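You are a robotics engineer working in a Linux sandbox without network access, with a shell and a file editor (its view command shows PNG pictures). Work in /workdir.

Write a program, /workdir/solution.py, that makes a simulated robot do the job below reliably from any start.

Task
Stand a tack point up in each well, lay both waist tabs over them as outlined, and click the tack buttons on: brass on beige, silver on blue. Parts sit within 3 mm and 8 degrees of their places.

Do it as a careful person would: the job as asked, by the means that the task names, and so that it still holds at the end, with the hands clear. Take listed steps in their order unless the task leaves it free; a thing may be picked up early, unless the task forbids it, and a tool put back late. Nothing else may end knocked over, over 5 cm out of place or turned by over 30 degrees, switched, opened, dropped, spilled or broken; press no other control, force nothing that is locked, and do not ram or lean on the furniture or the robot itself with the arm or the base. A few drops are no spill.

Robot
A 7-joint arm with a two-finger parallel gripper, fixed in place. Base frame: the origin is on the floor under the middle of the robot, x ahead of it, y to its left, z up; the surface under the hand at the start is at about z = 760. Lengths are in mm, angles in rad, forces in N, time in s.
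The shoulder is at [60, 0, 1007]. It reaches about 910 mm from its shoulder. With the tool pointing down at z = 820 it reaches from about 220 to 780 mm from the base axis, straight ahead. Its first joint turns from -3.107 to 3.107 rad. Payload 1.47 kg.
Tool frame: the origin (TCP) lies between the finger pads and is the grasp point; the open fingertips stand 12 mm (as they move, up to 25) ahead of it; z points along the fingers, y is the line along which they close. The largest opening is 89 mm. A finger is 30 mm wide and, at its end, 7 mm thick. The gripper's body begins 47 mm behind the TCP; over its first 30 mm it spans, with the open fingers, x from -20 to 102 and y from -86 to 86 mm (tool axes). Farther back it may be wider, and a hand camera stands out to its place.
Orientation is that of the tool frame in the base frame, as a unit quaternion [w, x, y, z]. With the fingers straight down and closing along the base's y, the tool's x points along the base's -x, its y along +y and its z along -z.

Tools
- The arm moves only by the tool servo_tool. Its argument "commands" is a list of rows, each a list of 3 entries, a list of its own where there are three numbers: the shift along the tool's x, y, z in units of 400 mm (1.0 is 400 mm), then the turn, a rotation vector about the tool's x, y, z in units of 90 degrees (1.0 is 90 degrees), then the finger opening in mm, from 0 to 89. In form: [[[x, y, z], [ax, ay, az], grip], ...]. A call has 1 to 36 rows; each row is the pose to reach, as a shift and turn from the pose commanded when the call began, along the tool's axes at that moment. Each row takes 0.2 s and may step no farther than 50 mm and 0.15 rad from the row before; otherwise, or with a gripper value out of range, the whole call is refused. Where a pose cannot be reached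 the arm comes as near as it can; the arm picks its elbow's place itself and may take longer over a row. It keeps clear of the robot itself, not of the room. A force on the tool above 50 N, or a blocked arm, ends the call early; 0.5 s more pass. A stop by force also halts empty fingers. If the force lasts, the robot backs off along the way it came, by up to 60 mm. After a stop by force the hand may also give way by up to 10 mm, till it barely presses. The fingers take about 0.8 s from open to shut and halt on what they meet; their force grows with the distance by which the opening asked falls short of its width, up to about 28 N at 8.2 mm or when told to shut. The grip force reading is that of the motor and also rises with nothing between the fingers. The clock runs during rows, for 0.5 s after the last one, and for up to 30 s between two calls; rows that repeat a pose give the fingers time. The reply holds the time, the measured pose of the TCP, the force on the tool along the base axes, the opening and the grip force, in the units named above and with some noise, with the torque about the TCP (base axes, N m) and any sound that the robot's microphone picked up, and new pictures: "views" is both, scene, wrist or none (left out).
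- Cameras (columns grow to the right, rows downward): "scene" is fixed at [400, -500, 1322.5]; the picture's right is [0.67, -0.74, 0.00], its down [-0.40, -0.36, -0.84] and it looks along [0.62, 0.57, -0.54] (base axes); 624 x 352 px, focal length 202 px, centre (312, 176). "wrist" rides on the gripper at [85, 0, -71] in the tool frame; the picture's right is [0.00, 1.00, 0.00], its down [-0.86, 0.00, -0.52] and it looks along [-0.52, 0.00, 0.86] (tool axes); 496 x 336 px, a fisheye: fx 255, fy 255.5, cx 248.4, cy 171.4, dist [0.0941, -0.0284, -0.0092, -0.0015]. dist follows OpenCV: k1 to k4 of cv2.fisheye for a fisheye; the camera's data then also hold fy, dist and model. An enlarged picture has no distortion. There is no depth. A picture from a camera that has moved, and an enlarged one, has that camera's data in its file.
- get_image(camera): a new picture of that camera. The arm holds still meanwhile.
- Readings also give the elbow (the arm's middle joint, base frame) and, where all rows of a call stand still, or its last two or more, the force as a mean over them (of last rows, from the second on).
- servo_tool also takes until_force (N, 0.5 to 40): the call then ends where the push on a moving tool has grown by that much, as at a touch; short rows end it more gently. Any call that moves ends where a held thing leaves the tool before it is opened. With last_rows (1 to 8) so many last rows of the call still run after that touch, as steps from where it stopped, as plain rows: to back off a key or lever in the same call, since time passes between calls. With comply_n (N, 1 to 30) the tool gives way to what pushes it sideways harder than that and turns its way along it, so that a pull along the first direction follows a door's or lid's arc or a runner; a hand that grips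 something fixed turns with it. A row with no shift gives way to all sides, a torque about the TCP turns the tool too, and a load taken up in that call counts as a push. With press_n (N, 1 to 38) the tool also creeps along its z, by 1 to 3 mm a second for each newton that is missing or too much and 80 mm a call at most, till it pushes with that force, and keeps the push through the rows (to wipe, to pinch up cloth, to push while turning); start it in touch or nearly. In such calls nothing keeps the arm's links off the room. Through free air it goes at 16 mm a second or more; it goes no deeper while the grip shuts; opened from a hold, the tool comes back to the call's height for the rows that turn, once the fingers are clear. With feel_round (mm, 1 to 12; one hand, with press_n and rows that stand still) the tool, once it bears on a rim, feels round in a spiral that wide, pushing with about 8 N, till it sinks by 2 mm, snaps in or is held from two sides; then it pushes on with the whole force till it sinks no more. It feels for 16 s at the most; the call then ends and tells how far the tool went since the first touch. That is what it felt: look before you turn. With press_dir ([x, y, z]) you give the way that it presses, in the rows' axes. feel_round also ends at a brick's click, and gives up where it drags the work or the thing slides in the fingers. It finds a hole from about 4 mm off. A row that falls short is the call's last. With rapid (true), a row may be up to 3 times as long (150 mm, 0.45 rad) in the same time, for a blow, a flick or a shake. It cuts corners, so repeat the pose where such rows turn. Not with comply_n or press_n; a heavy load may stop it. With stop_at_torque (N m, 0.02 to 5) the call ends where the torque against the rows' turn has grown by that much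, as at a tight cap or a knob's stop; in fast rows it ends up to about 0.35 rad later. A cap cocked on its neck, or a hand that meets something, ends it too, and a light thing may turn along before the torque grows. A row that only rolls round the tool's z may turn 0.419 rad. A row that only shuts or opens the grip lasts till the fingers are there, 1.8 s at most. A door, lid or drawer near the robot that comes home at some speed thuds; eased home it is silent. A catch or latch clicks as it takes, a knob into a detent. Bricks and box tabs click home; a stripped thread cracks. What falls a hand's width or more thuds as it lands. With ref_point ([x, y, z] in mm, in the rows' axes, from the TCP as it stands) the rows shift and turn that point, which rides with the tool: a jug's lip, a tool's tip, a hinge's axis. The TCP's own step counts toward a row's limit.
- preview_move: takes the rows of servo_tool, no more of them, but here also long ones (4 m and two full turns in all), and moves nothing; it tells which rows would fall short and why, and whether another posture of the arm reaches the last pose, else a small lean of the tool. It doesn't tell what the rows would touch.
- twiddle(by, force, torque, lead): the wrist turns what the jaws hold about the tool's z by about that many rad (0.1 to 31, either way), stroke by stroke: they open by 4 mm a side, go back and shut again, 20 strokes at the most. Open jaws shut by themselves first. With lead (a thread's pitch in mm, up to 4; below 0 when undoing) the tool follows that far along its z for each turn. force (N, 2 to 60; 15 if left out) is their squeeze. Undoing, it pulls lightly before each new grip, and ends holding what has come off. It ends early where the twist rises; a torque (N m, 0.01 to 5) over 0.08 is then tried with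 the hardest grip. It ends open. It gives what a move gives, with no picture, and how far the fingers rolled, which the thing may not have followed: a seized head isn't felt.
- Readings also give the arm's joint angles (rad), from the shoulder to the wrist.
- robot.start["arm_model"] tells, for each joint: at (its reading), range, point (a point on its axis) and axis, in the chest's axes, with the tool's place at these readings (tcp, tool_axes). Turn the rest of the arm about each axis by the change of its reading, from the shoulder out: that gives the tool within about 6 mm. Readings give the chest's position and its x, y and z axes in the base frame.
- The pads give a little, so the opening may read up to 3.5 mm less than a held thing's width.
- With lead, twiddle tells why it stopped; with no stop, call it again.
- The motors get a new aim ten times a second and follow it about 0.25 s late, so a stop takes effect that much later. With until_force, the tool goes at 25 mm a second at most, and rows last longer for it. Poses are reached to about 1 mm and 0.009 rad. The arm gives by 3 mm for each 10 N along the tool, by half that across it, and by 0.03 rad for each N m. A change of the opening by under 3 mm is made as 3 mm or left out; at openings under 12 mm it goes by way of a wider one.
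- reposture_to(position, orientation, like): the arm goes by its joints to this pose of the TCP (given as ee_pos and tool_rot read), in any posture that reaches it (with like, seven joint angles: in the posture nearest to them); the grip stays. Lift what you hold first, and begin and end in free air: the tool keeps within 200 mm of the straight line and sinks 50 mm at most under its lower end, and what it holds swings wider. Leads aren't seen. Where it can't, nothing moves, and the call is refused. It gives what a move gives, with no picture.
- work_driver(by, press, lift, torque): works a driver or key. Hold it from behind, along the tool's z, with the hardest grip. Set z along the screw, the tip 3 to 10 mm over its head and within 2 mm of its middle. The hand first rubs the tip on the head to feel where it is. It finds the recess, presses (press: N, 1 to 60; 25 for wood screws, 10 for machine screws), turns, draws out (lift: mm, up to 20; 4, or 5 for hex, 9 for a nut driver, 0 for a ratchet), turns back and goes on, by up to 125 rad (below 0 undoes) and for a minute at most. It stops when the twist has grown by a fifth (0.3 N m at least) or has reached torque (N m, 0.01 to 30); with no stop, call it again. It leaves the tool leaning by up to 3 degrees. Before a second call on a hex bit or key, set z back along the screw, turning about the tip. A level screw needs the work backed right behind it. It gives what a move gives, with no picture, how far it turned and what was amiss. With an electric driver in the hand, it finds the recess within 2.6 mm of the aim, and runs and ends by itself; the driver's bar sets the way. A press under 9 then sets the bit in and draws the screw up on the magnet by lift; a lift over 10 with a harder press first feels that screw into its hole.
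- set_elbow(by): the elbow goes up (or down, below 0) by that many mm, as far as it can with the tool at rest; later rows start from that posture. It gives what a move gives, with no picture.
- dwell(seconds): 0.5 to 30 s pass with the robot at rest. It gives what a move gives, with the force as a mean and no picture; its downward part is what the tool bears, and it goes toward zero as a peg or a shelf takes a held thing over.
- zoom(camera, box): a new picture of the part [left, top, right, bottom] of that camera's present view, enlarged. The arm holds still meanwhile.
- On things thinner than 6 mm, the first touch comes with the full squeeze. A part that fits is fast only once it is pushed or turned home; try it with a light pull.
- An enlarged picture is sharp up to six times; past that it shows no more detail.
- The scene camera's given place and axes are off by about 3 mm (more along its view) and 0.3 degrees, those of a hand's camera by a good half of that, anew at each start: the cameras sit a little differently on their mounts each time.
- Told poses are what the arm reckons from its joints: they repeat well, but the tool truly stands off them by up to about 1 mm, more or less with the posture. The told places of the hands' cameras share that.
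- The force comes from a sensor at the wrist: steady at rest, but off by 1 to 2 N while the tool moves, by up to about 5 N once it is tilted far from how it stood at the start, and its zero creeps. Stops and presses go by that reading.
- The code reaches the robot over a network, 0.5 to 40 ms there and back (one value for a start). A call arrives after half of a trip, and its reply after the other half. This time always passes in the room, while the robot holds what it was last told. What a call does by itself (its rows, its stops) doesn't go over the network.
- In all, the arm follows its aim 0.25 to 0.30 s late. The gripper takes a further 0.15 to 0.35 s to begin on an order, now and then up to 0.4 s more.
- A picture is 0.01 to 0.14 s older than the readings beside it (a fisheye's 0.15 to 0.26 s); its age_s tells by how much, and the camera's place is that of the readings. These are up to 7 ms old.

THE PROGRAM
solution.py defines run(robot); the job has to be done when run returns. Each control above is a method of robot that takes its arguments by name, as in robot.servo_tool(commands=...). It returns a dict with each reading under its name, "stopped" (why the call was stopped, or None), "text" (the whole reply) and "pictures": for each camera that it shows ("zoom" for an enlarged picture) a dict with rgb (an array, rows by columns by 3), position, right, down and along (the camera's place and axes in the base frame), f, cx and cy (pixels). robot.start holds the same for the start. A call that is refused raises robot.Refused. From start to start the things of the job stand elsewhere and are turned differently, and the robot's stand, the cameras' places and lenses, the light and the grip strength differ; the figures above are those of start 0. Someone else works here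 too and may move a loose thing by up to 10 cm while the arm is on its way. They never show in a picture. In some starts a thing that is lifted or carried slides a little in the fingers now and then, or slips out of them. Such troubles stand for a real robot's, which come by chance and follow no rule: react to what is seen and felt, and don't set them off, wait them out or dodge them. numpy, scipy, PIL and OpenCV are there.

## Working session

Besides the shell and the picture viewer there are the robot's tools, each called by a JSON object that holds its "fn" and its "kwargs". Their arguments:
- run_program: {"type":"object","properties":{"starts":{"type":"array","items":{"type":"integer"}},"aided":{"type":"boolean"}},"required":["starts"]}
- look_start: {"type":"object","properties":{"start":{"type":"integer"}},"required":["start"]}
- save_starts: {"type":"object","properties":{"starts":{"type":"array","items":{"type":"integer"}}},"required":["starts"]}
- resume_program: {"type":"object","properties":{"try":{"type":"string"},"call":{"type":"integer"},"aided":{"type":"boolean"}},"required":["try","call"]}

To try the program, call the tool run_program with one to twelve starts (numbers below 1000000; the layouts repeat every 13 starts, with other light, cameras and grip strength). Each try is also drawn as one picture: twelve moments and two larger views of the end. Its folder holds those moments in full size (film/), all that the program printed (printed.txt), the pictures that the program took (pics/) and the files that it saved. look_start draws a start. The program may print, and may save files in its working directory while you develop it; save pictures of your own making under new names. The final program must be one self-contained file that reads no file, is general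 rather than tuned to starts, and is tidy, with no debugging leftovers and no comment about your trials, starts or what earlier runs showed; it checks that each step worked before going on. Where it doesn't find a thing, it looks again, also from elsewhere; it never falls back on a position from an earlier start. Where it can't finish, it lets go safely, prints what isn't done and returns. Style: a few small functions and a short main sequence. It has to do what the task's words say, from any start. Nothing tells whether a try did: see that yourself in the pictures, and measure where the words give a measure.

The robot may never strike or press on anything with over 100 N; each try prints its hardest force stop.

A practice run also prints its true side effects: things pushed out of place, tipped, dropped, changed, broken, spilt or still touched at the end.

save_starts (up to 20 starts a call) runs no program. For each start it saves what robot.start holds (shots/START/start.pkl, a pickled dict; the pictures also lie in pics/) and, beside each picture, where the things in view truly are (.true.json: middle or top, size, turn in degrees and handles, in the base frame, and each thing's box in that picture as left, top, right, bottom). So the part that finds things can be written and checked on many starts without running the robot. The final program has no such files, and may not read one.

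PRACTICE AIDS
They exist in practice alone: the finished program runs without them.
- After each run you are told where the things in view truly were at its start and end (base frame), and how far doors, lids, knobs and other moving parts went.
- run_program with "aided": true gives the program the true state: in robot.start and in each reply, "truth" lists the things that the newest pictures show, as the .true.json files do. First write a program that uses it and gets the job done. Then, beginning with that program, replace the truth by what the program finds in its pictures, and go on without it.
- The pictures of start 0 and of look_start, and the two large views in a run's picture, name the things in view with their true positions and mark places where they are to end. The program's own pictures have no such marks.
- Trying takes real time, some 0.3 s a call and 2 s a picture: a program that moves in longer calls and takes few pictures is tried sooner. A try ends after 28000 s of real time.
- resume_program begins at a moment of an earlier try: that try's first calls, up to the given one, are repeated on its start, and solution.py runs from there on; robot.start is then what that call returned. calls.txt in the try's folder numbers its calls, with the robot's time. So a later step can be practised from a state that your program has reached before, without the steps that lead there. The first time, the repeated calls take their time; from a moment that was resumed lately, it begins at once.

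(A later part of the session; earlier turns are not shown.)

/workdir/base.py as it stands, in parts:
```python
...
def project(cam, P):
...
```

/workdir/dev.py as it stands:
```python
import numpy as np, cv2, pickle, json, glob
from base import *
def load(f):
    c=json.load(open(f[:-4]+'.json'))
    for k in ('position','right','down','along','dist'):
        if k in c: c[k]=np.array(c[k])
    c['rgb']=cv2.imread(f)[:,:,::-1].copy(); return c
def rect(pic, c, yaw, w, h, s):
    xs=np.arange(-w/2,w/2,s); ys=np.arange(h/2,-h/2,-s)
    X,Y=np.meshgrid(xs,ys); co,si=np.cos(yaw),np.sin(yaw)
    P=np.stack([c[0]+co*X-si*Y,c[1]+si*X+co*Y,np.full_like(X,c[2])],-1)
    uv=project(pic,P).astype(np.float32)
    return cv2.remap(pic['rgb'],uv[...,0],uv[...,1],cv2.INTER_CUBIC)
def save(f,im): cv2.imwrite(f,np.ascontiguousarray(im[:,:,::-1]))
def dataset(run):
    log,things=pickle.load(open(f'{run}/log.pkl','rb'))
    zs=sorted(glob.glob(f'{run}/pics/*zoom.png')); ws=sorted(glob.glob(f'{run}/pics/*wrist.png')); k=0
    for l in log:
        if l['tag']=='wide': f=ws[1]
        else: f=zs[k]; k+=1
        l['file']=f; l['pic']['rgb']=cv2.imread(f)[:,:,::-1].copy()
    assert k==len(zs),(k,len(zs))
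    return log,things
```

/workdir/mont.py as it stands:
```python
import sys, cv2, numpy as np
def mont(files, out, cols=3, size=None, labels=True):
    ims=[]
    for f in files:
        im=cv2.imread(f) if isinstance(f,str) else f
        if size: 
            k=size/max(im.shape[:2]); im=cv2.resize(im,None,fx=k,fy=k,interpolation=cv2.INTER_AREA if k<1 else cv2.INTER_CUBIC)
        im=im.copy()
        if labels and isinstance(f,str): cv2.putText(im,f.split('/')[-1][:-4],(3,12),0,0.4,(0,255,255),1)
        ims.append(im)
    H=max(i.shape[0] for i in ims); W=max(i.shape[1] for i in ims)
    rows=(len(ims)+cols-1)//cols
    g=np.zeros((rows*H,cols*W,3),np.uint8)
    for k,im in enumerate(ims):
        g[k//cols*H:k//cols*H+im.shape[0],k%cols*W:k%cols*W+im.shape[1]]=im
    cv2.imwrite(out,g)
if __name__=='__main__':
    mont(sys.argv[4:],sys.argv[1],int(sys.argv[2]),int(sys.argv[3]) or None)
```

View /workdir/v/a.png

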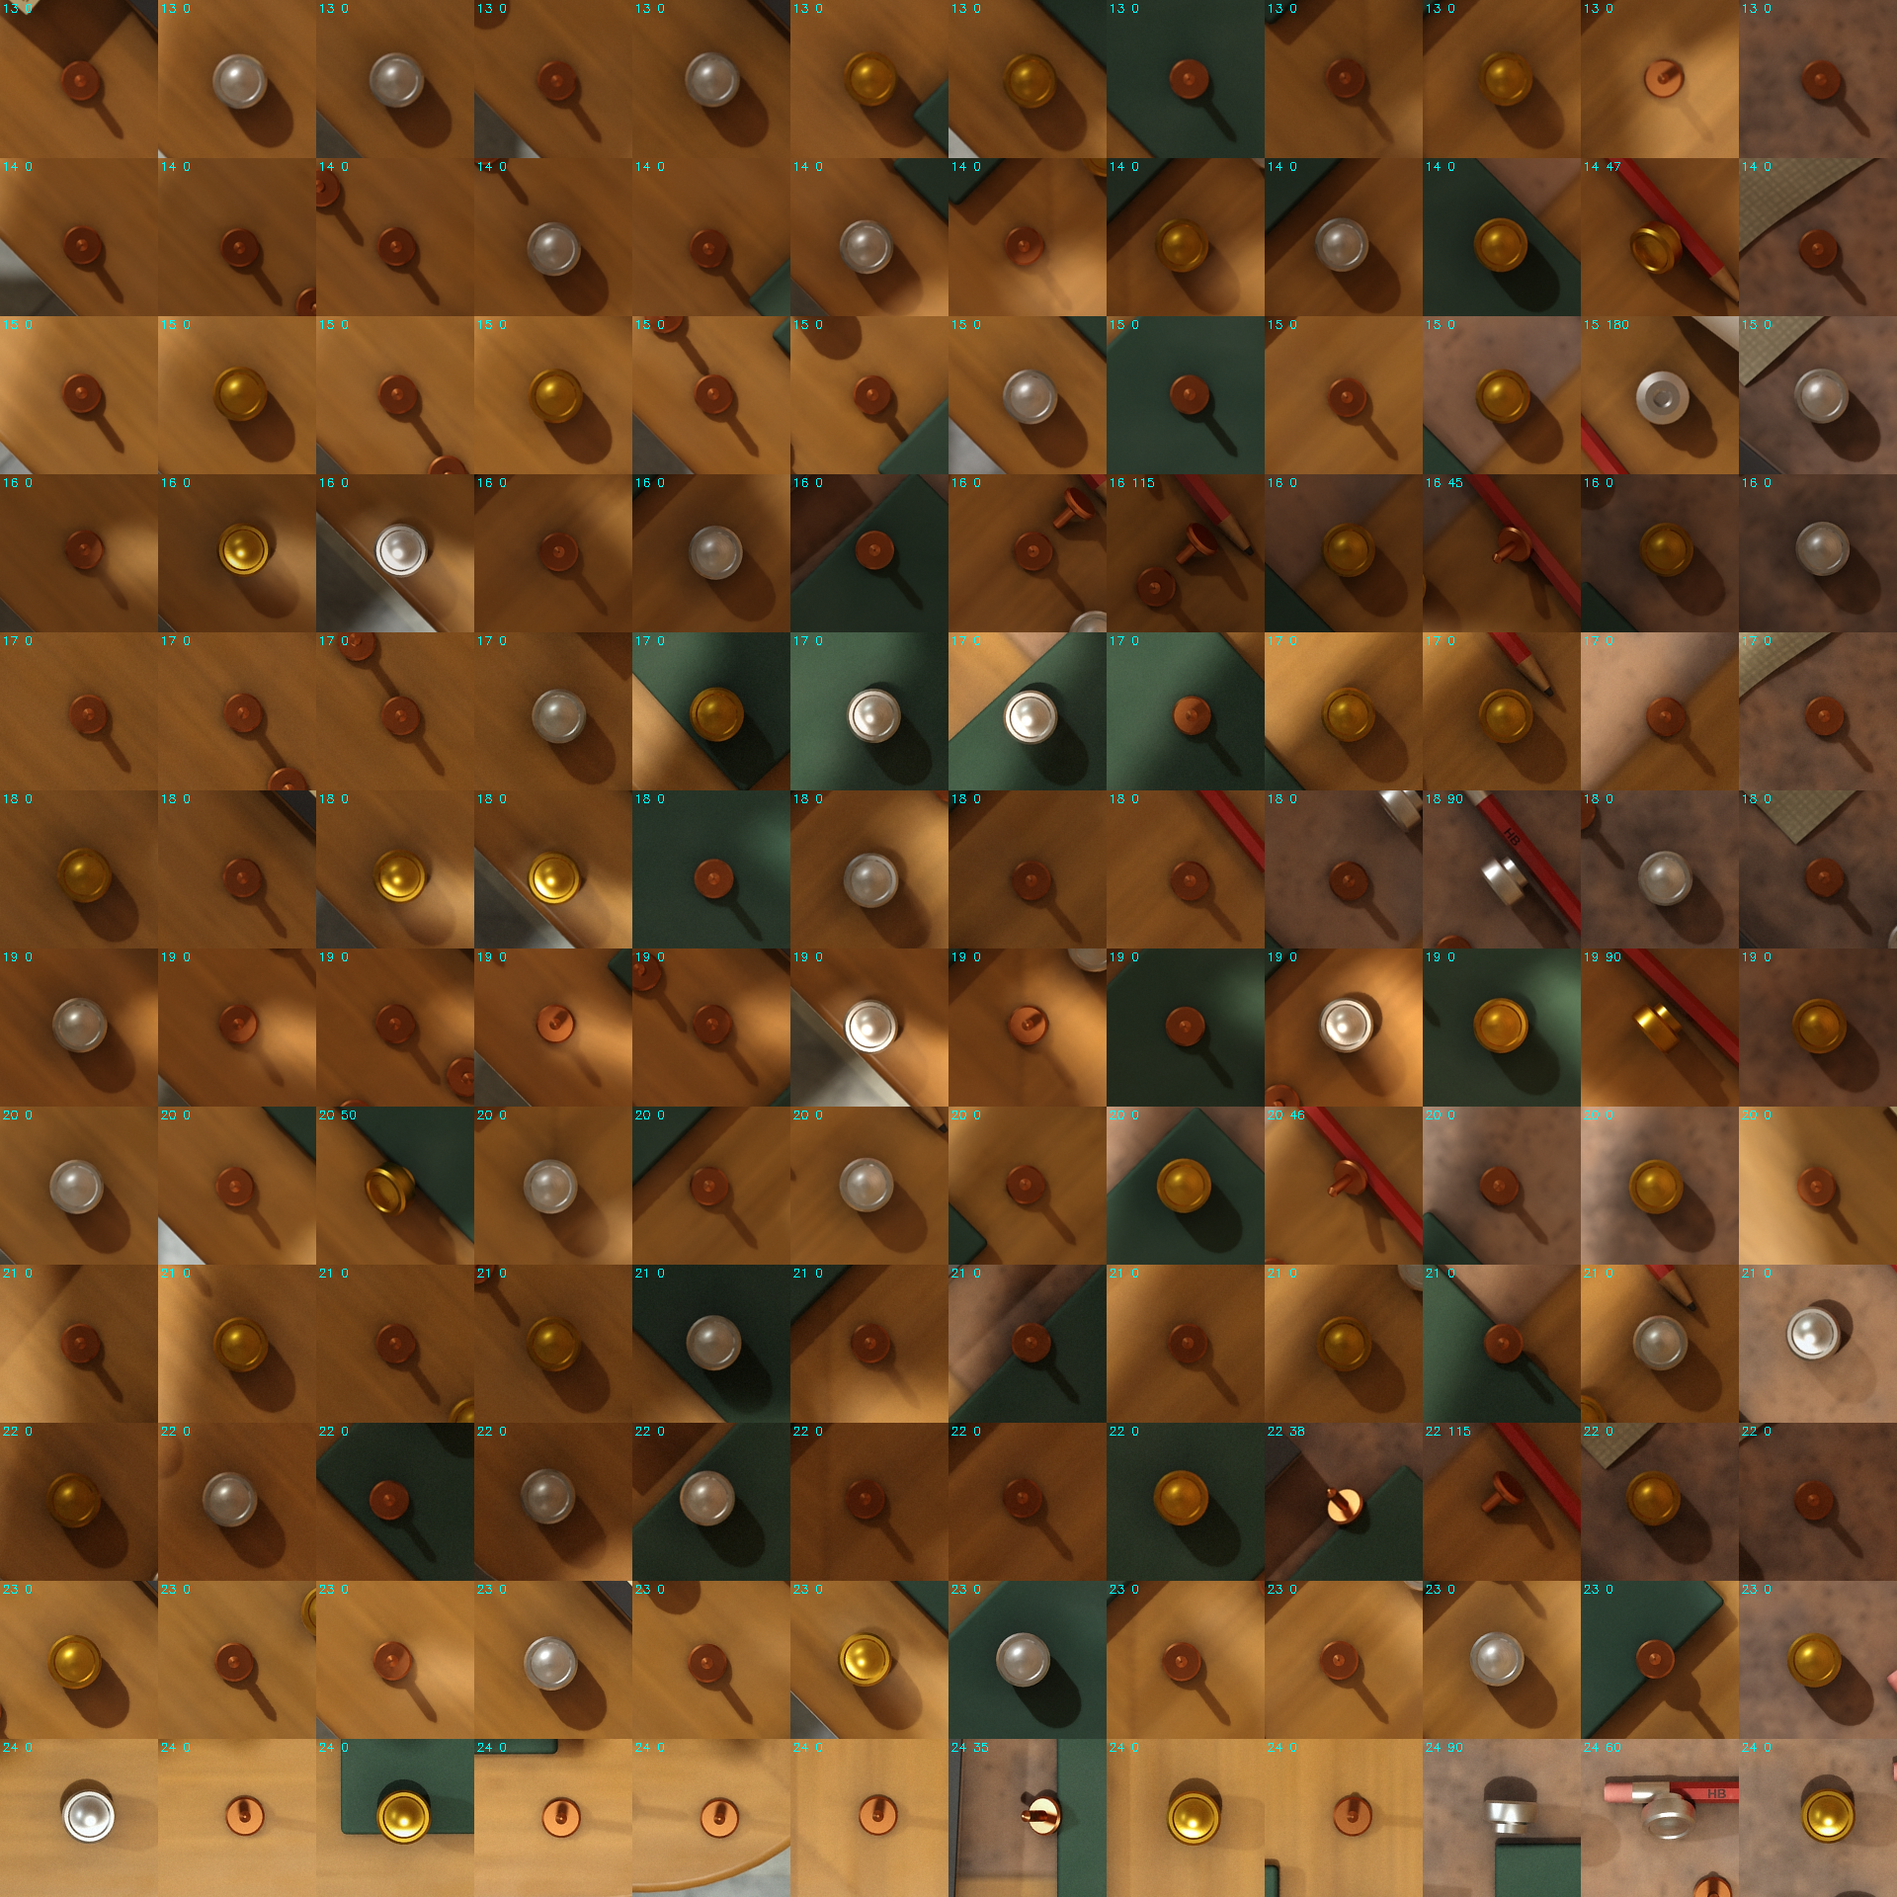

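```bash
cd /workdir; python3 -c "
from dev import *
from mont import mont
ims=[]
def crop(l,half=20):
    p=l['pic']; P=l['P']; u,v=project(p,P); k=half*p['f']/((P-p['position'])@p['along'])
    M=np.array([[k/120,0,u-k],[0,k/120,v-k]])
    return cv2.warpAffine(p['rgb'],M,(240,240),flags=cv2.INTER_CUBIC|cv2.WARP_INVERSE_MAP)[:,:,::-1].copy()
for s in range(13,25):
    log,things=dataset(f'runs/006_start{s}')
    for l in log:
        if l['tag'] in('side','near') and (l['extra']['tilt'] or (s==24 and l['tag']=='near')):
            t=l['extra']; im=crop(l)
            cv2.putText(im,f'{s} {l[\"tag\"]} {t[\"tilt\"]}',(2,12),0,0.4,(0,255,255),1)
            ims.append(im)
mont(ims,'v/a.png',7)
log,things=dataset('runs/006_start22')
mont([l['file'] for l in log if l['tag'] in ('tile',)],'v/b.png',5,330)
"
```

```text
(no output)
```

View /workdir/v/a.png

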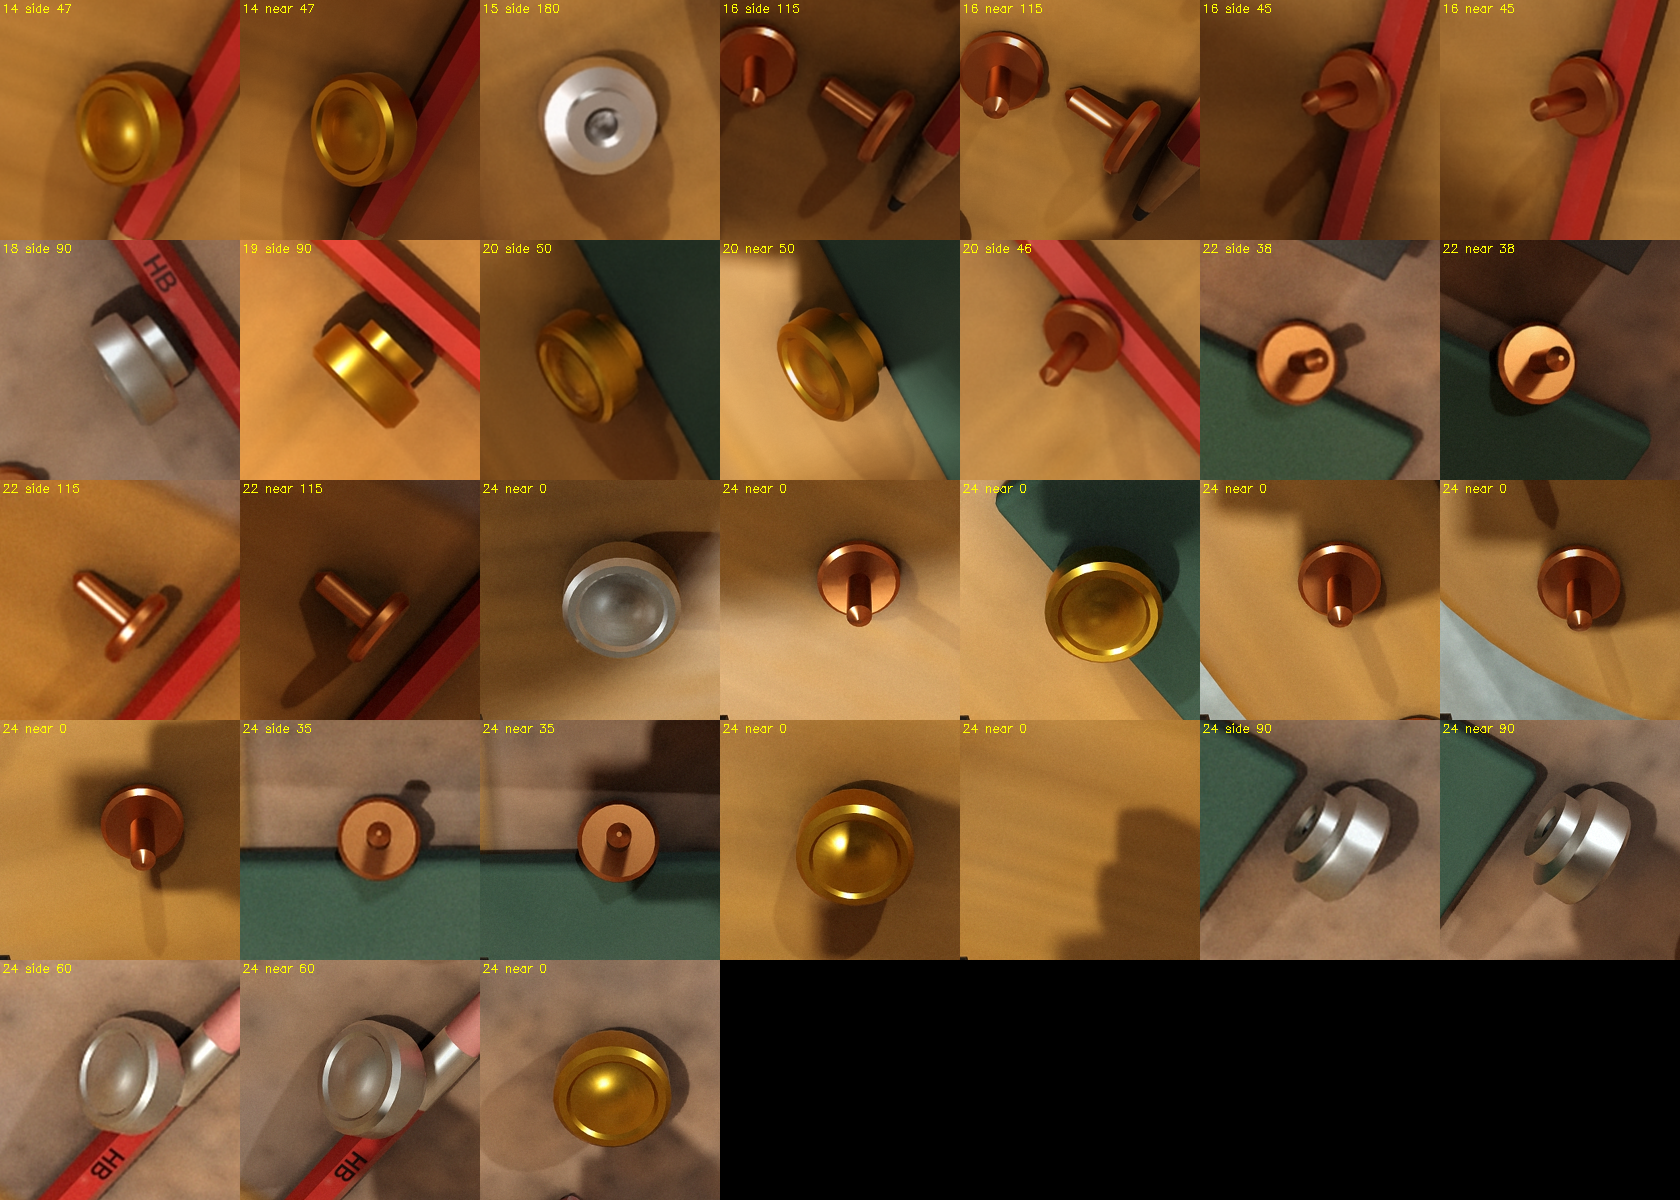

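View /workdir/v/b.png

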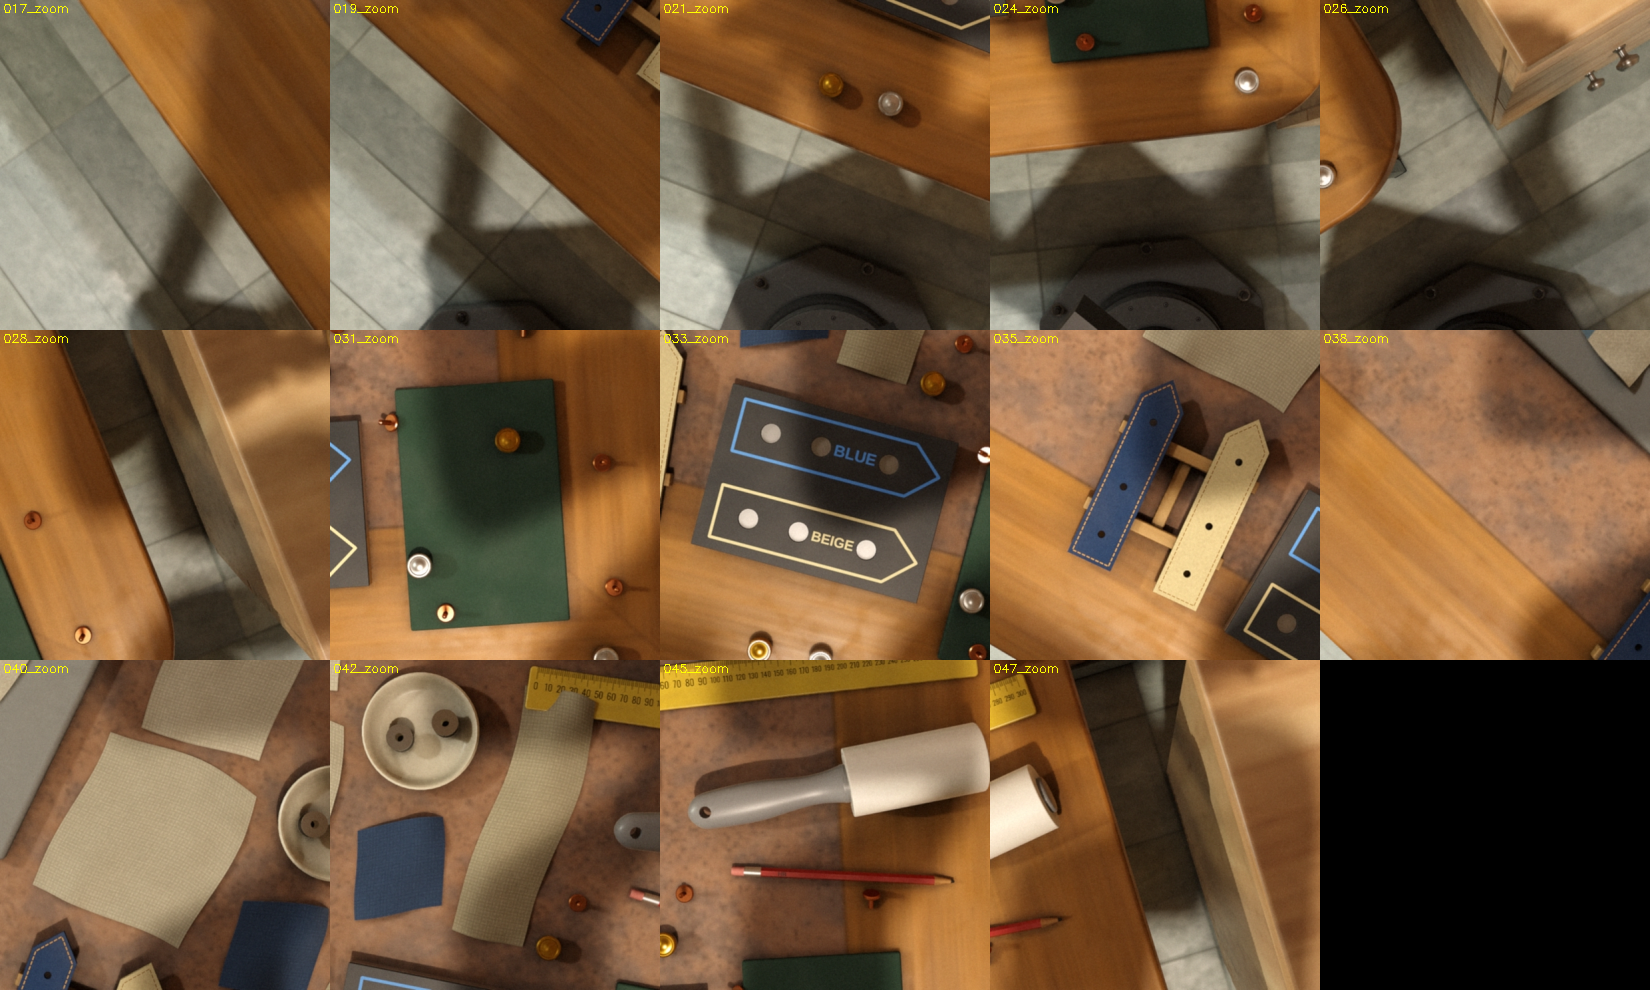

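```bash
cd /workdir; mkdir -p src
cat > src/a_head.py <<'E'
"""Sets jeans buttons: tacks into the jig's wells, waist tabs over them, buttons clicked on top.

Everything is found in the hand camera's pictures by fitting edge models of the things.
Lengths are in mm, angles in rad, places in the base frame.
"""
from collections import namedtuple

import cv2
import numpy as np
from scipy import ndimage
from scipy.optimize import least_squares
from scipy.spatial.transform import Rotation

UP = np.array([0.0, 0.0, 1.0])

E
cat > src/b_geom.py <<'E'

# ---------------------------------------------------------------- geometry

def unit(v):
    return v / (np.linalg.norm(v, axis=-1, keepdims=True) + 1e-12)


def heading(angle):
    return np.array([np.cos(angle), np.sin(angle), 0.0])


def bearing(v):
    return np.arctan2(v[1], v[0])


def wrap(angle):
    return (angle + np.pi) % (2 * np.pi) - np.pi


def turn(vector):
    return cv2.Rodrigues(np.array(vector, float))[0]


def project(pic, points):
    """Pixel places of points in a pinhole or fisheye picture."""
    d = points - pic["position"]
    x, y, z = d @ pic["right"], d @ pic["down"], d @ pic["along"]
    if "dist" in pic:
        r = np.hypot(x, y) + 1e-9
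        angle = np.arctan2(r, z)
        gain = angle * np.polyval([*pic["dist"][::-1], 1], angle ** 2) / r
    else:
        gain = 1 / np.maximum(z, 1e-3)
    return np.stack([pic["cx"] + pic["f"] * x * gain, pic["cy"] + pic.get("fy", pic["f"]) * y * gain], -1)


def onto_level(eye, points, z):
    """Where the rays from the eye through the points meet the level z."""
    return eye + (points - eye) * (z - eye[2]) / (points[..., 2:] - eye[2])

E
cat > src/c_models.py <<'E'

# ---------------------------------------------------------------- edge models
# A model maps a pose and the camera's place to edge points, their tangents and which are seen.

def polygon(corners, step):
    corners = np.c_[corners, np.zeros(len(corners))]
    points, tangents = [], []
    for a, b in zip(corners, np.roll(corners, -1, 0)):
        length = np.linalg.norm(b - a)
        along = np.linspace(2, length - 2, int(length / step))
        points += [a + s * unit(b - a) for s in along]
        tangents += [unit(b - a)] * len(along)
    return np.array(points), np.array(tangents)


def circle(x, y, radius, count):
    a = np.arange(count) * 2 * np.pi / count
    radial = np.c_[np.cos(a), np.sin(a), 0 * a]
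    return [x, y, 0] + radius * radial, np.cross(UP, radial)


def arrow(back, shoulder, tip, half, y=0.0):
    return polygon(np.array([[back, -half], [shoulder, -half], [tip, 0], [shoulder, half], [back, half]]) + [0, y], 3.0)


class Flat:
    """Edges in one plane. Pose: place, heading, and lean about the base's x and y."""

    def __init__(self, *pieces):
        self.points, self.tangents = (np.vstack(p) for p in zip(*pieces))

    @staticmethod
    def axes(pose):
        return turn([pose[4], pose[5], 0]) @ turn(pose[3] * UP)

    def __call__(self, pose, eye, cull=True):
        R = self.axes(pose)
        return pose[:3] + self.points @ R.T, self.tangents @ R.T, np.ones(len(self.points), bool)


class Turned:
    """A body of revolution, given by (height, radius) of its outline and of further rings on its faces.

    Pose: the middle, then the rotation that takes its axis from upright."""

    def __init__(self, profile, rings):
        self.height, self.radius = profile[-1][0], max(r for _, r in profile)
        self.profile = np.array(profile) - [self.height / 2, 0]
        pieces = [circle(0, 0, r, int(14 + 4 * r)) for _, r in rings]
        self.points = np.vstack([p + (h - self.height / 2) * UP for (p, _), (h, _) in zip(pieces, rings)])
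        self.tangents = np.vstack([t for _, t in pieces])
        walls = [(np.arange(a[0] + 0.5, b[0], 0.8), a[1]) for a, b in zip(self.profile, self.profile[1:]) if a[1] == b[1]]
        self.walls = np.array([(h, side * r) for hs, r in walls for h in hs for side in (-1, 1)])

    def __call__(self, pose, eye, cull=True):
        R = turn([pose[3], pose[4], 0])
        sight = unit((eye - pose[:3]) @ R)
        side = unit(np.cross(UP, sight + 1e-6))
        points = np.vstack([self.points, self.walls[:, :1] * UP + self.walls[:, 1:] * side])
        tangents = np.vstack([self.tangents, np.tile(UP, (len(self.walls), 1))])
        seen = None
        if cull:
            ray = points[:, None] + np.arange(0.6, 20, 0.7)[:, None] * sight
            bound = np.interp(ray[..., 2], *self.profile.T, left=0, right=0)
            seen = ~(np.hypot(ray[..., 0], ray[..., 1]) < bound - 0.15).any(1)
            seen &= np.linalg.norm(np.cross(tangents, sight), axis=1) > 0.35
        return pose[:3] + points @ R.T, tangents @ R.T, seen


JIG = Flat(*[arrow(-78 - d, 58.57 + 0.39 * d, 80.88 + 1.48 * d, 20.51 + d, y) for y in (-34, 34) for d in (-1.15, 1.15)])
TAB = Flat(arrow(-75, 57, 78, 18), *[circle(x, 0, 2.85, 16) for x in (-52, -12, 42)])
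TACK = Turned([(0, 7), (1.8, 7), (2.5, 6.2), (2.51, 2), (13, 2), (15, 0.3)], [(0, 7), (1.8, 7), (2.5, 6.2), (13, 2)])
BUTTON = Turned([(0, 5.5), (3.5, 5.5), (4.5, 9.25), (10, 9.25), (11, 8.3)], [(0, 3.2), (0, 5.5), (4.5, 9.25), (10, 9.25), (11, 8.3), (11, 6.9)])

E
cat > src/d_fit.py <<'E'

# ---------------------------------------------------------------- fitting models to pictures

def tones(rgb):
    """Brightness, redness and yellowness on a log scale; shadows change the last two little."""
    r, g, b = np.moveaxis(np.log(rgb.astype(np.float32) + 14), -1, 0)
    return np.dstack([(r + g + b) / 3, 2 * (r - g), g - b])


def plan(pic, centre, half, step):
    """Tones of the picture laid onto the level of centre (rows along y), and where they are valid."""
    s = np.arange(-round(half / step), round(half / step) + 1) * step
    x, y = np.meshgrid(s, s)
    uv = project(pic, centre + np.dstack([x, y, 0 * x])).astype(np.float32)
    shrink = step * pic["f"] / np.linalg.norm(centre - pic["position"])
    rgb = cv2.GaussianBlur(pic["rgb"].astype(np.float32), (0, 0), max(0.4 * shrink, 0.3))
    valid = ((uv > 1) & (uv < np.array(rgb.shape[1::-1]) - 2)).all(-1)
    return tones(cv2.remap(rgb, uv, None, cv2.INTER_LINEAR, borderMode=cv2.BORDER_REPLICATE)), valid


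def edge_field(tone, valid, blur=1.0):
    """Direction of the edges as a doubled angle, with a length near 1 where they are clear."""
    gx, gy = (ndimage.gaussian_filter(tone, (blur, blur, 0), order=o) for o in ((0, 1, 0), (1, 0, 0)))
    z = ((gx + 1j * gy) ** 2).sum(-1) / ((gx ** 2 + gy ** 2).sum(-1) + (0.03 / blur) ** 2) * valid
    return np.dstack([z.real, z.imag]).astype(np.float32)


def stencil(model, pose, eye, step, size):
    """The model's edges as they would lie in a plan on the pose's level."""
    points, tangents, seen = model(pose, eye)
    at = onto_level(eye, points[seen], pose[2])
    along = onto_level(eye, points[seen] + 0.1 * tangents[seen], pose[2]) - at
    angle = 2 * np.arctan2(along[:, 1], along[:, 0])
    col, row = (np.round((at - pose[:3])[:, :2] / step).astype(int).clip(-size, size) + size).T
    image = np.zeros((2 * size + 1, 2 * size + 1, 2), np.float32)
    np.add.at(image, (row, col), -np.c_[np.cos(angle), np.sin(angle)] / len(at))
    return image


def search(model, pics, centre, attitudes, span, step, heights=(0.0,), keep=3):
    """The best matches (score, pose) within span of centre, over the given attitudes and heights."""
    size = int(np.linalg.norm(model.points, axis=1).max() * (1.5 if isinstance(model, Turned) else 1.1) / step)
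    cells = round(span / step)
    fields = [edge_field(*plan(pic, centre, (cells + size) * step, step)) for pic in pics]
    found = []
    for attitude in attitudes:
        pose = np.r_[centre, attitude]
        maps = [cv2.matchTemplate(field, stencil(model, pose, pic["position"], step, size), cv2.TM_CCORR)
                for pic, field in zip(pics, fields)]
        for dz in heights:
            total = 0
            for pic, scores in zip(pics, maps):
                shift = (onto_level(pic["position"], centre + dz * UP, centre[2]) - centre)[:2] / step
                total = total + cv2.warpAffine(scores, np.c_[np.eye(2), -shift], scores.shape[::-1]) / len(pics)
            _, score, _, cell = cv2.minMaxLoc(total)
            found.append((score, np.r_[centre + [(cell[0] - cells) * step, (cell[1] - cells) * step, dz], attitude]))
    return sorted(found, key=lambda f: -f[0])[:keep]


def nearest_edges(model, pose, pic, reach):
    """For each visible model point the edge near it: (point numbers, pixel, normal in mm a pixel, weight)."""
    points, tangents, seen = model(pose, pic["position"])
    uv = project(pic, points)
    along = unit(project(pic, points + 0.1 * tangents) - uv)
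    scale = pic["f"] / np.mean((points - pic["position"]) @ pic["along"])
    index = np.flatnonzero(seen & (uv > 4).all(1) & (uv < np.array(pic["rgb"].shape[1::-1]) - 5).all(1))
    uv, normal = uv[index], along[index] @ [[0, 1], [-1, 0]]
    blur = max(0.8, 0.12 * scale)
    s = np.arange(-reach * scale - 3 * blur, reach * scale + 3 * blur, 0.25)
    at = (uv[:, None] + s[:, None] * normal[:, None]).astype(np.float32)
    if len(index) == 0:
        return index, uv, normal, np.zeros(0)
    rgb = cv2.remap(cv2.GaussianBlur(pic["rgb"].astype(np.float32), (0, 0), 0.6 * blur), at, None, cv2.INTER_LINEAR)
    slope = np.linalg.norm(ndimage.gaussian_filter1d(tones(rgb), 3 * blur, axis=1, order=1), axis=2) * 4 * blur
    peaks = slope * (slope == ndimage.maximum_filter1d(slope, 3, axis=1))
    strength = peaks / (peaks + 0.06) * np.exp(-0.5 * (s / (0.6 * reach * scale)) ** 2)
    best = strength.argmax(1)
    return index, uv + s[best, None] * normal, normal / scale, strength.max(1)


def misfit(model, pose, pic, edges):
    index, uv, normal, weight = edges
    return ((project(pic, model(pose, pic["position"], False)[0][index]) - uv) * normal).sum(1) * weight


def refine(model, pose, pics, reaches, free=None):
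    """Pulls the model onto the pictures' edges. Returns (how well they agree, 0 to 1; pose)."""
    free = np.arange(len(pose)) if free is None else np.array(free)
    scale = np.r_[1, 1, 1, np.full(len(pose) - 3, 1 / np.abs(model.points).max())][free]
    for reach in reaches:
        edges = [nearest_edges(model, pose, pic, reach) for pic in pics]

        def moved(change):
            return pose + np.bincount(free, change * scale, len(pose))

        def errors(change):
            return np.concatenate([misfit(model, moved(change), p, e) for p, e in zip(pics, edges)] + [0.03 * change])

        pose = moved(least_squares(errors, np.zeros(len(free)), loss="cauchy", f_scale=0.25 * reach, max_nfev=6).x)
    weights = np.concatenate([nearest_edges(model, pose, pic, reaches[-1])[3] for pic in pics])
    return weights.sum() / max(len(weights), 30), pose

E
cat > vis.py <<'E'
import glob as _g
for _f in sorted(_g.glob('/workdir/src/[a-e]_*.py')): exec(compile(open(_f).read(),_f,'exec'))
import pickle, json, glob, time, sys
from dev import dataset, load, save, rect
from mont import mont
np.set_printoptions(suppress=True,precision=2,linewidth=170)
def overlay(model,pose,pic,half=16,size=240,col=(0,255,0)):
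    P=pose[:3]; u,v=project(pic,P); k=half*pic['f']/((P-pic['position'])@pic['along']); s=k/(size/2)
    im=cv2.warpAffine(pic['rgb'],np.array([[s,0,u-k],[0,s,v-k]]),(size,size),flags=cv2.INTER_CUBIC|cv2.WARP_INVERSE_MAP)[:,:,::-1].copy()
    if model is not None:
        p,t,seen=model(pose,pic['position'])
        for q in (project(pic,p[seen])-[u-k,v-k])/s:
            x,y=int(round(q[0])),int(round(q[1]))
            if 0<=x<size and 0<=y<size: im[y,x]=col
    return im
E
cat > t_cal.py <<'E'
from vis import *
def remount(pic,tcp,mount):
    A=np.array([pic['right'],pic['down'],pic['along']]).T@turn(mount[3:])
    return dict(pic,position=tcp+A@mount[:3],right=A[:,0],down=A[:,1],along=A[:,2])
out={}
for s in range(13,25):
    log,things=dataset(f'runs/006_start{s}'); T={t['name']:t for t in things}['button jig']
    t0=time.time()
    w=log[0]['pic']; c=np.r_[w['position'][:2],773]
    f=search(JIG,[w],c,[(a,0,0) for a in np.radians(np.arange(0,360,3))],300,1.6,keep=120)
    sc,pose=f[0]; other=max(a for a,p in f if np.linalg.norm(p[:2]-pose[:2])>8 or abs(wrap(p[3]-pose[3]))>0.2)
    print(s,round(sc,2),round(other,2),pose[:2]-T['centre'][:2],np.degrees(wrap(pose[3]-np.radians(T['yaw']))).round(1),round(time.time()-t0,1),end=' | ')
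    L=[l for l in log if l['tag']=='jig']; poses=[]
    for l in L:
        sc,p=search(JIG,[l['pic']],pose[:3],[(pose[3]+a,0,0) for a in np.radians(np.arange(-3,3.1,0.75))],10,0.6)[0]
        q,p=refine(JIG,p,[l['pic']],(1.5,1,0.6,0.6)); poses.append(p); print(round(sc,2),round(q,2),end='; ')
    edges=[nearest_edges(JIG,p,l['pic'],0.6) for p,l in zip(poses,L)]
    A=np.array([L[0]['pic'][k] for k in('right','down','along')]).T
    m0=np.r_[(L[0]['pic']['position']-L[0]['p'])@A,0,0,0]
    fun=lambda x:np.concatenate([misfit(JIG,np.r_[x[6:],0,0],remount(l['pic'],l['p'],x[:6]),e) for l,e in zip(L,edges)]+[(x[:6]-m0)/[2,2,2,.004,.004,.004]])
    x=least_squares(fun,np.r_[m0,poses[0][:4]],x_scale='jac').x
    print(x[:3]-m0[:3],np.degrees(x[3:6]),x[6:9],np.std(fun(x)).round(2))
    out[s]=x
pickle.dump(out,open('cal.pkl','wb'))
E
python3 t_cal.py
```

```text
13 0.88 0.7 [3.5 3.7] 0.0 1.5 | 0.98 0.44; 0.97 0.41; 0.97 0.42; 0.97 0.45; [ 0.   -0.78  0.87] [-0.26 -0.16 -0.09] [365.42 530.48 773.48] 0.17
14 0.87 0.69 [ 5.2 -2.7] -1.0 1.4 | 0.95 0.68; 0.94 0.62; 0.91 0.64; 0.93 0.67; [-2.08 -2.76 -3.71] [-0.05 -0.   -0.08] [345.48 490.64 773.06] 0.16
15 0.87 0.69 [ 0.2 -2.8] 1.0 1.4 | 0.98 0.63; 0.99 0.56; 0.98 0.58; 0.98 0.63; [0.81 1.01 1.76] [ 0.02 -0.08  0.13] [337.99 561.9  772.96] 0.15
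16 0.84 0.69 [5.4 3.3] -1.0 1.4 | 0.98 0.8; 0.93 0.78; 0.91 0.78; 0.91 0.78; [ 0.03  1.5  -2.91] [-0.22 -0.04  0.09] [407.52 403.51 773.46] 0.14
17 0.89 0.68 [-0.6 -0.6] 0.0 1.4 | 0.99 0.76; 0.99 0.73; 0.98 0.72; 0.98 0.76; [-1.62  0.15  0.62] [ 0.05 -0.02  0.08] [192.52 544.24 772.4 ] 0.14
18 0.9 0.72 [3.6 0.7] 0.0 1.4 | 0.99 0.56; 0.99 0.53; 0.98 0.53; 0.98 0.58; [-1.81 -0.13  1.51] [ 0.05 -0.12  0.05] [439.74 437.98 772.2 ] 0.16
19 0.84 0.7 [1.6 5.4] 1.0 1.4 | 0.98 0.73; 0.94 0.67; 0.94 0.61; 0.92 0.69; [-0.18  0.84  1.29] [ 0.07  0.19 -0.17] [440.71 437.01 773.97] 0.21
20 0.89 0.69 [1.6 2. ] 0.0 1.4 | 0.97 0.65; 0.94 0.58; 0.94 0.59; 0.93 0.66; [ 1.96  0.19 -1.12] [ 0.2  -0.13  0.03] [346.42 493.96 772.5 ] 0.15
21 0.87 0.69 [3.5 2.1] 1.0 1.4 | 0.95 0.6; 0.93 0.55; 0.9 0.57; 0.89 0.53; [-0.62  0.86  2.7 ] [-0.   -0.16 -0.03] [372.75 589.55 772.82] 0.32
22 0.89 0.71 [0.7 4.7] 0.0 1.4 | 0.96 0.55; 0.95 0.47; 0.94 0.51; 0.92 0.5; [ 1.92 -2.31  2.81] [-0.31  0.25  0.07] [298.65 509.23 771.3 ] 0.16
23 0.87 0.71 [-2.8 -2.4] -1.0 1.4 | 0.99 0.82; 0.99 0.8; 0.98 0.79; 0.97 0.78; [ 1.11 -1.38 -1.54] [-0.09 -0.06 -0.06] [404.93 430.1  773.26] 0.12
24 0.88 0.69 [2.7 0.1] 0.0 1.4 | 0.98 0.8; 0.98 0.78; 0.97 0.77; 0.97 0.79; [-2.8   1.59  2.13] [-0.16  0.17  0.01] [198.69 473.02 773.5 ] 0.13
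```

```bash
cd /workdir; python3 - <<'E'
s=open('src/d_fit.py').read()
s=s.replace('''    r, g, b = np.moveaxis(np.log(rgb.astype(np.float32) + 14), -1, 0)
    return np.dstack([(r + g + b) / 3, 2 * (r - g), g - b])
''','''    return np.log(rgb + DARK) @ TONES
''')
s=s.replace('''def tones(rgb):''','''DARK = 14.0
TONES = np.array([[1 / 3, 2, 0], [1 / 3, -2, 1], [1 / 3, 0, -1]], np.float32)


def tones(rgb):''')
s=s.replace('''    slope = np.linalg.norm(ndimage.gaussian_filter1d(tones(rgb), 3 * blur, axis=1, order=1), axis=2) * 4 * blur
''','''    change = ndimage.gaussian_filter1d(rgb, 3 * blur, axis=1, order=1) / (ndimage.gaussian_filter1d(rgb, 24 * blur, axis=1) + DARK)
    slope = np.linalg.norm(change @ TONES, axis=2) * 4 * blur
''')
open('src/d_fit.py','w').write(s)
E
python3 t_cal.py
cat > t_geo.py <<'E'
from vis import *
cal=pickle.load(open('cal.pkl','rb'))
def remount(pic,tcp,mount):
    A=np.array([pic['right'],pic['down'],pic['along']]).T@turn(mount[3:])
    return dict(pic,position=tcp+A@mount[:3],right=A[:,0],down=A[:,1],along=A[:,2])
def sphere(step):
    out=[]
    for tilt in np.arange(0,np.pi+0.01,step):
        n=max(1,round(2*np.pi*np.sin(tilt)/step))
        out+=[tilt*heading(2*np.pi*k/n)[:2] for k in range(n)]
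    return out
def groups(s):
    log,things=dataset(f'runs/006_start{s}'); G={}
    for l in log:
        if 'mounted' not in l: l['pic']=remount(l['pic'],l['p'],cal[s][:6])
        if l['tag'] in('top','side','near'): G.setdefault(tuple(l['P']),dict(t=l['extra']))[l['tag']]=l['pic']
    return log,things,list(G.values())
if __name__=='__main__':
    ims=[]
    for s,pick in ((24,[0,1,9,10,6]),(19,[10]),(15,[10]),(16,[7])):
        for i,g in enumerate(groups(s)[2]):
            if i not in pick: continue
            t=g['t']; M=TACK if 'copper' in t['name'] else BUTTON; pics=[g[k] for k in('top','side','near') if k in g]
            t0=time.time(); f=search(M,pics,np.array(t['centre']),sphere(np.pi/16),6,0.4,heights=(-2,-1,0,1,2)); t1=time.time()
            q,p=max((refine(M,p,pics,(1,0.7,0.4)) for _,p in f),key=lambda r:r[0])
            print(s,t['name'],t['tilt'],round(f[0][0],2),round(q,2),p[:3]-t['centre'],np.degrees(np.hypot(*p[3:])).round(1),round(t1-t0,1),round(time.time()-t1,1))
            ims+=[overlay(M,p,pic,13,380) for pic in (pics[0],pics[-1])]
    mont(ims,'v/a.png',4)
E
python3 t_geo.py
```

```text
13 0.88 0.7 [3.5 3.7] 0.0 1.5 | 0.98 0.68; 0.97 0.63; 0.97 0.64; 0.97 0.66; [-0.04  0.31  0.41] [-0.12 -0.17  0.01] [365.4  530.28 774.19] 0.14
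14 0.87 0.69 [ 5.2 -2.7] -1.0 1.4 | 0.95 0.82; 0.94 0.8; 0.91 0.8; 0.93 0.79; [-2.05 -2.96 -3.99] [-0.08 -0.01 -0.1 ] [345.42 490.61 772.8 ] 0.12
15 0.87 0.69 [ 0.2 -2.8] 1.0 1.5 | 0.98 0.79; 0.99 0.77; 0.98 0.78; 0.98 0.76; [0.86 1.32 0.99] [ 0.1  -0.09  0.06] [337.95 561.84 773.43] 0.1
16 0.84 0.69 [5.4 3.3] -1.0 1.5 | 0.98 0.85; 0.93 0.86; 0.91 0.86; 0.91 0.84; [ 0.02  1.54 -3.06] [-0.21 -0.04  0.1 ] [407.51 403.49 773.5 ] 0.08
17 0.89 0.68 [-0.6 -0.6] 0.0 1.4 | 0.99 0.82; 0.99 0.84; 0.98 0.8; 0.98 0.82; [-1.63  0.15  0.43] [ 0.05 -0.02  0.12] [192.5  544.22 772.39] 0.09
18 0.9 0.72 [3.6 0.7] 0.0 1.4 | 0.99 0.8; 0.99 0.78; 0.98 0.78; 0.98 0.77; [-1.87  0.04  1.58] [ 0.08 -0.1   0.07] [439.9  438.16 772.45] 0.12
19 0.84 0.7 [1.6 5.4] 1.0 1.4 | 0.98 0.84; 0.94 0.83; 0.94 0.83; 0.92 0.81; [-0.05 -0.16  2.54] [-0.12  0.07  0.08] [440.65 437.21 772.9 ] 0.09
20 0.89 0.69 [1.6 2. ] 0.0 1.4 | 0.97 0.81; 0.94 0.79; 0.94 0.8; 0.93 0.78; [ 2.07 -0.   -1.38] [ 0.14 -0.12 -0.03] [346.34 493.85 772.17] 0.13
21 0.87 0.69 [3.5 2.1] 1.0 1.4 | 0.95 0.8; 0.93 0.79; 0.9 0.79; 0.89 0.6; [-0.64  1.34  2.93] [ 0.07 -0.13 -0.14] [372.97 589.41 773.39] 0.29
22 0.89 0.71 [0.7 4.7] 0.0 1.4 | 0.96 0.77; 0.95 0.74; 0.94 0.75; 0.92 0.76; [ 2.18 -0.58  1.93] [ 0.05  0.13 -0.03] [298.56 509.52 773.5 ] 0.12
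23 0.87 0.71 [-2.8 -2.4] -1.0 1.3 | 0.99 0.85; 0.99 0.86; 0.98 0.86; 0.97 0.82; [ 1.11 -1.31 -1.68] [-0.08 -0.06 -0.07] [404.93 430.09 773.33] 0.07
24 0.88 0.69 [2.7 0.1] 0.0 1.3 | 0.98 0.83; 0.98 0.85; 0.97 0.82; 0.97 0.84; [-2.8   1.6   2.03] [-0.16  0.18 -0.01] [198.7  473.01 773.51] 0.08
24 silver tack button 0 0.82 0.52 [ 0.27 -0.03  1.47] 2.4 1.4 0.2
24 copper tack 0 0.79 0.61 [ 0.38 -0.34  0.44] 0.7 1.3 0.2
24 copper tack 35 0.8 0.56 [-0.51 -0.    0.98] 34.3 1.3 0.2
24 silver tack button 90 0.57 0.47 [-0.36 -0.56  1.4 ] 89.6 1.4 0.2
24 silver tack button 60 0.54 0.41 [-0.53  0.18  1.63] 57.8 1.4 0.2
19 brass tack button 90 0.61 0.5 [ 1.85 -2.06 -0.51] 89.3 0.9 0.1
15 silver tack button 180 0.79 0.47 [ 0.57 -1.67 -0.5 ] 182.2 0.9 0.1
16 copper tack 115 0.59 0.5 [-0.83  0.46  1.61] 112.2 1.4 0.1
```

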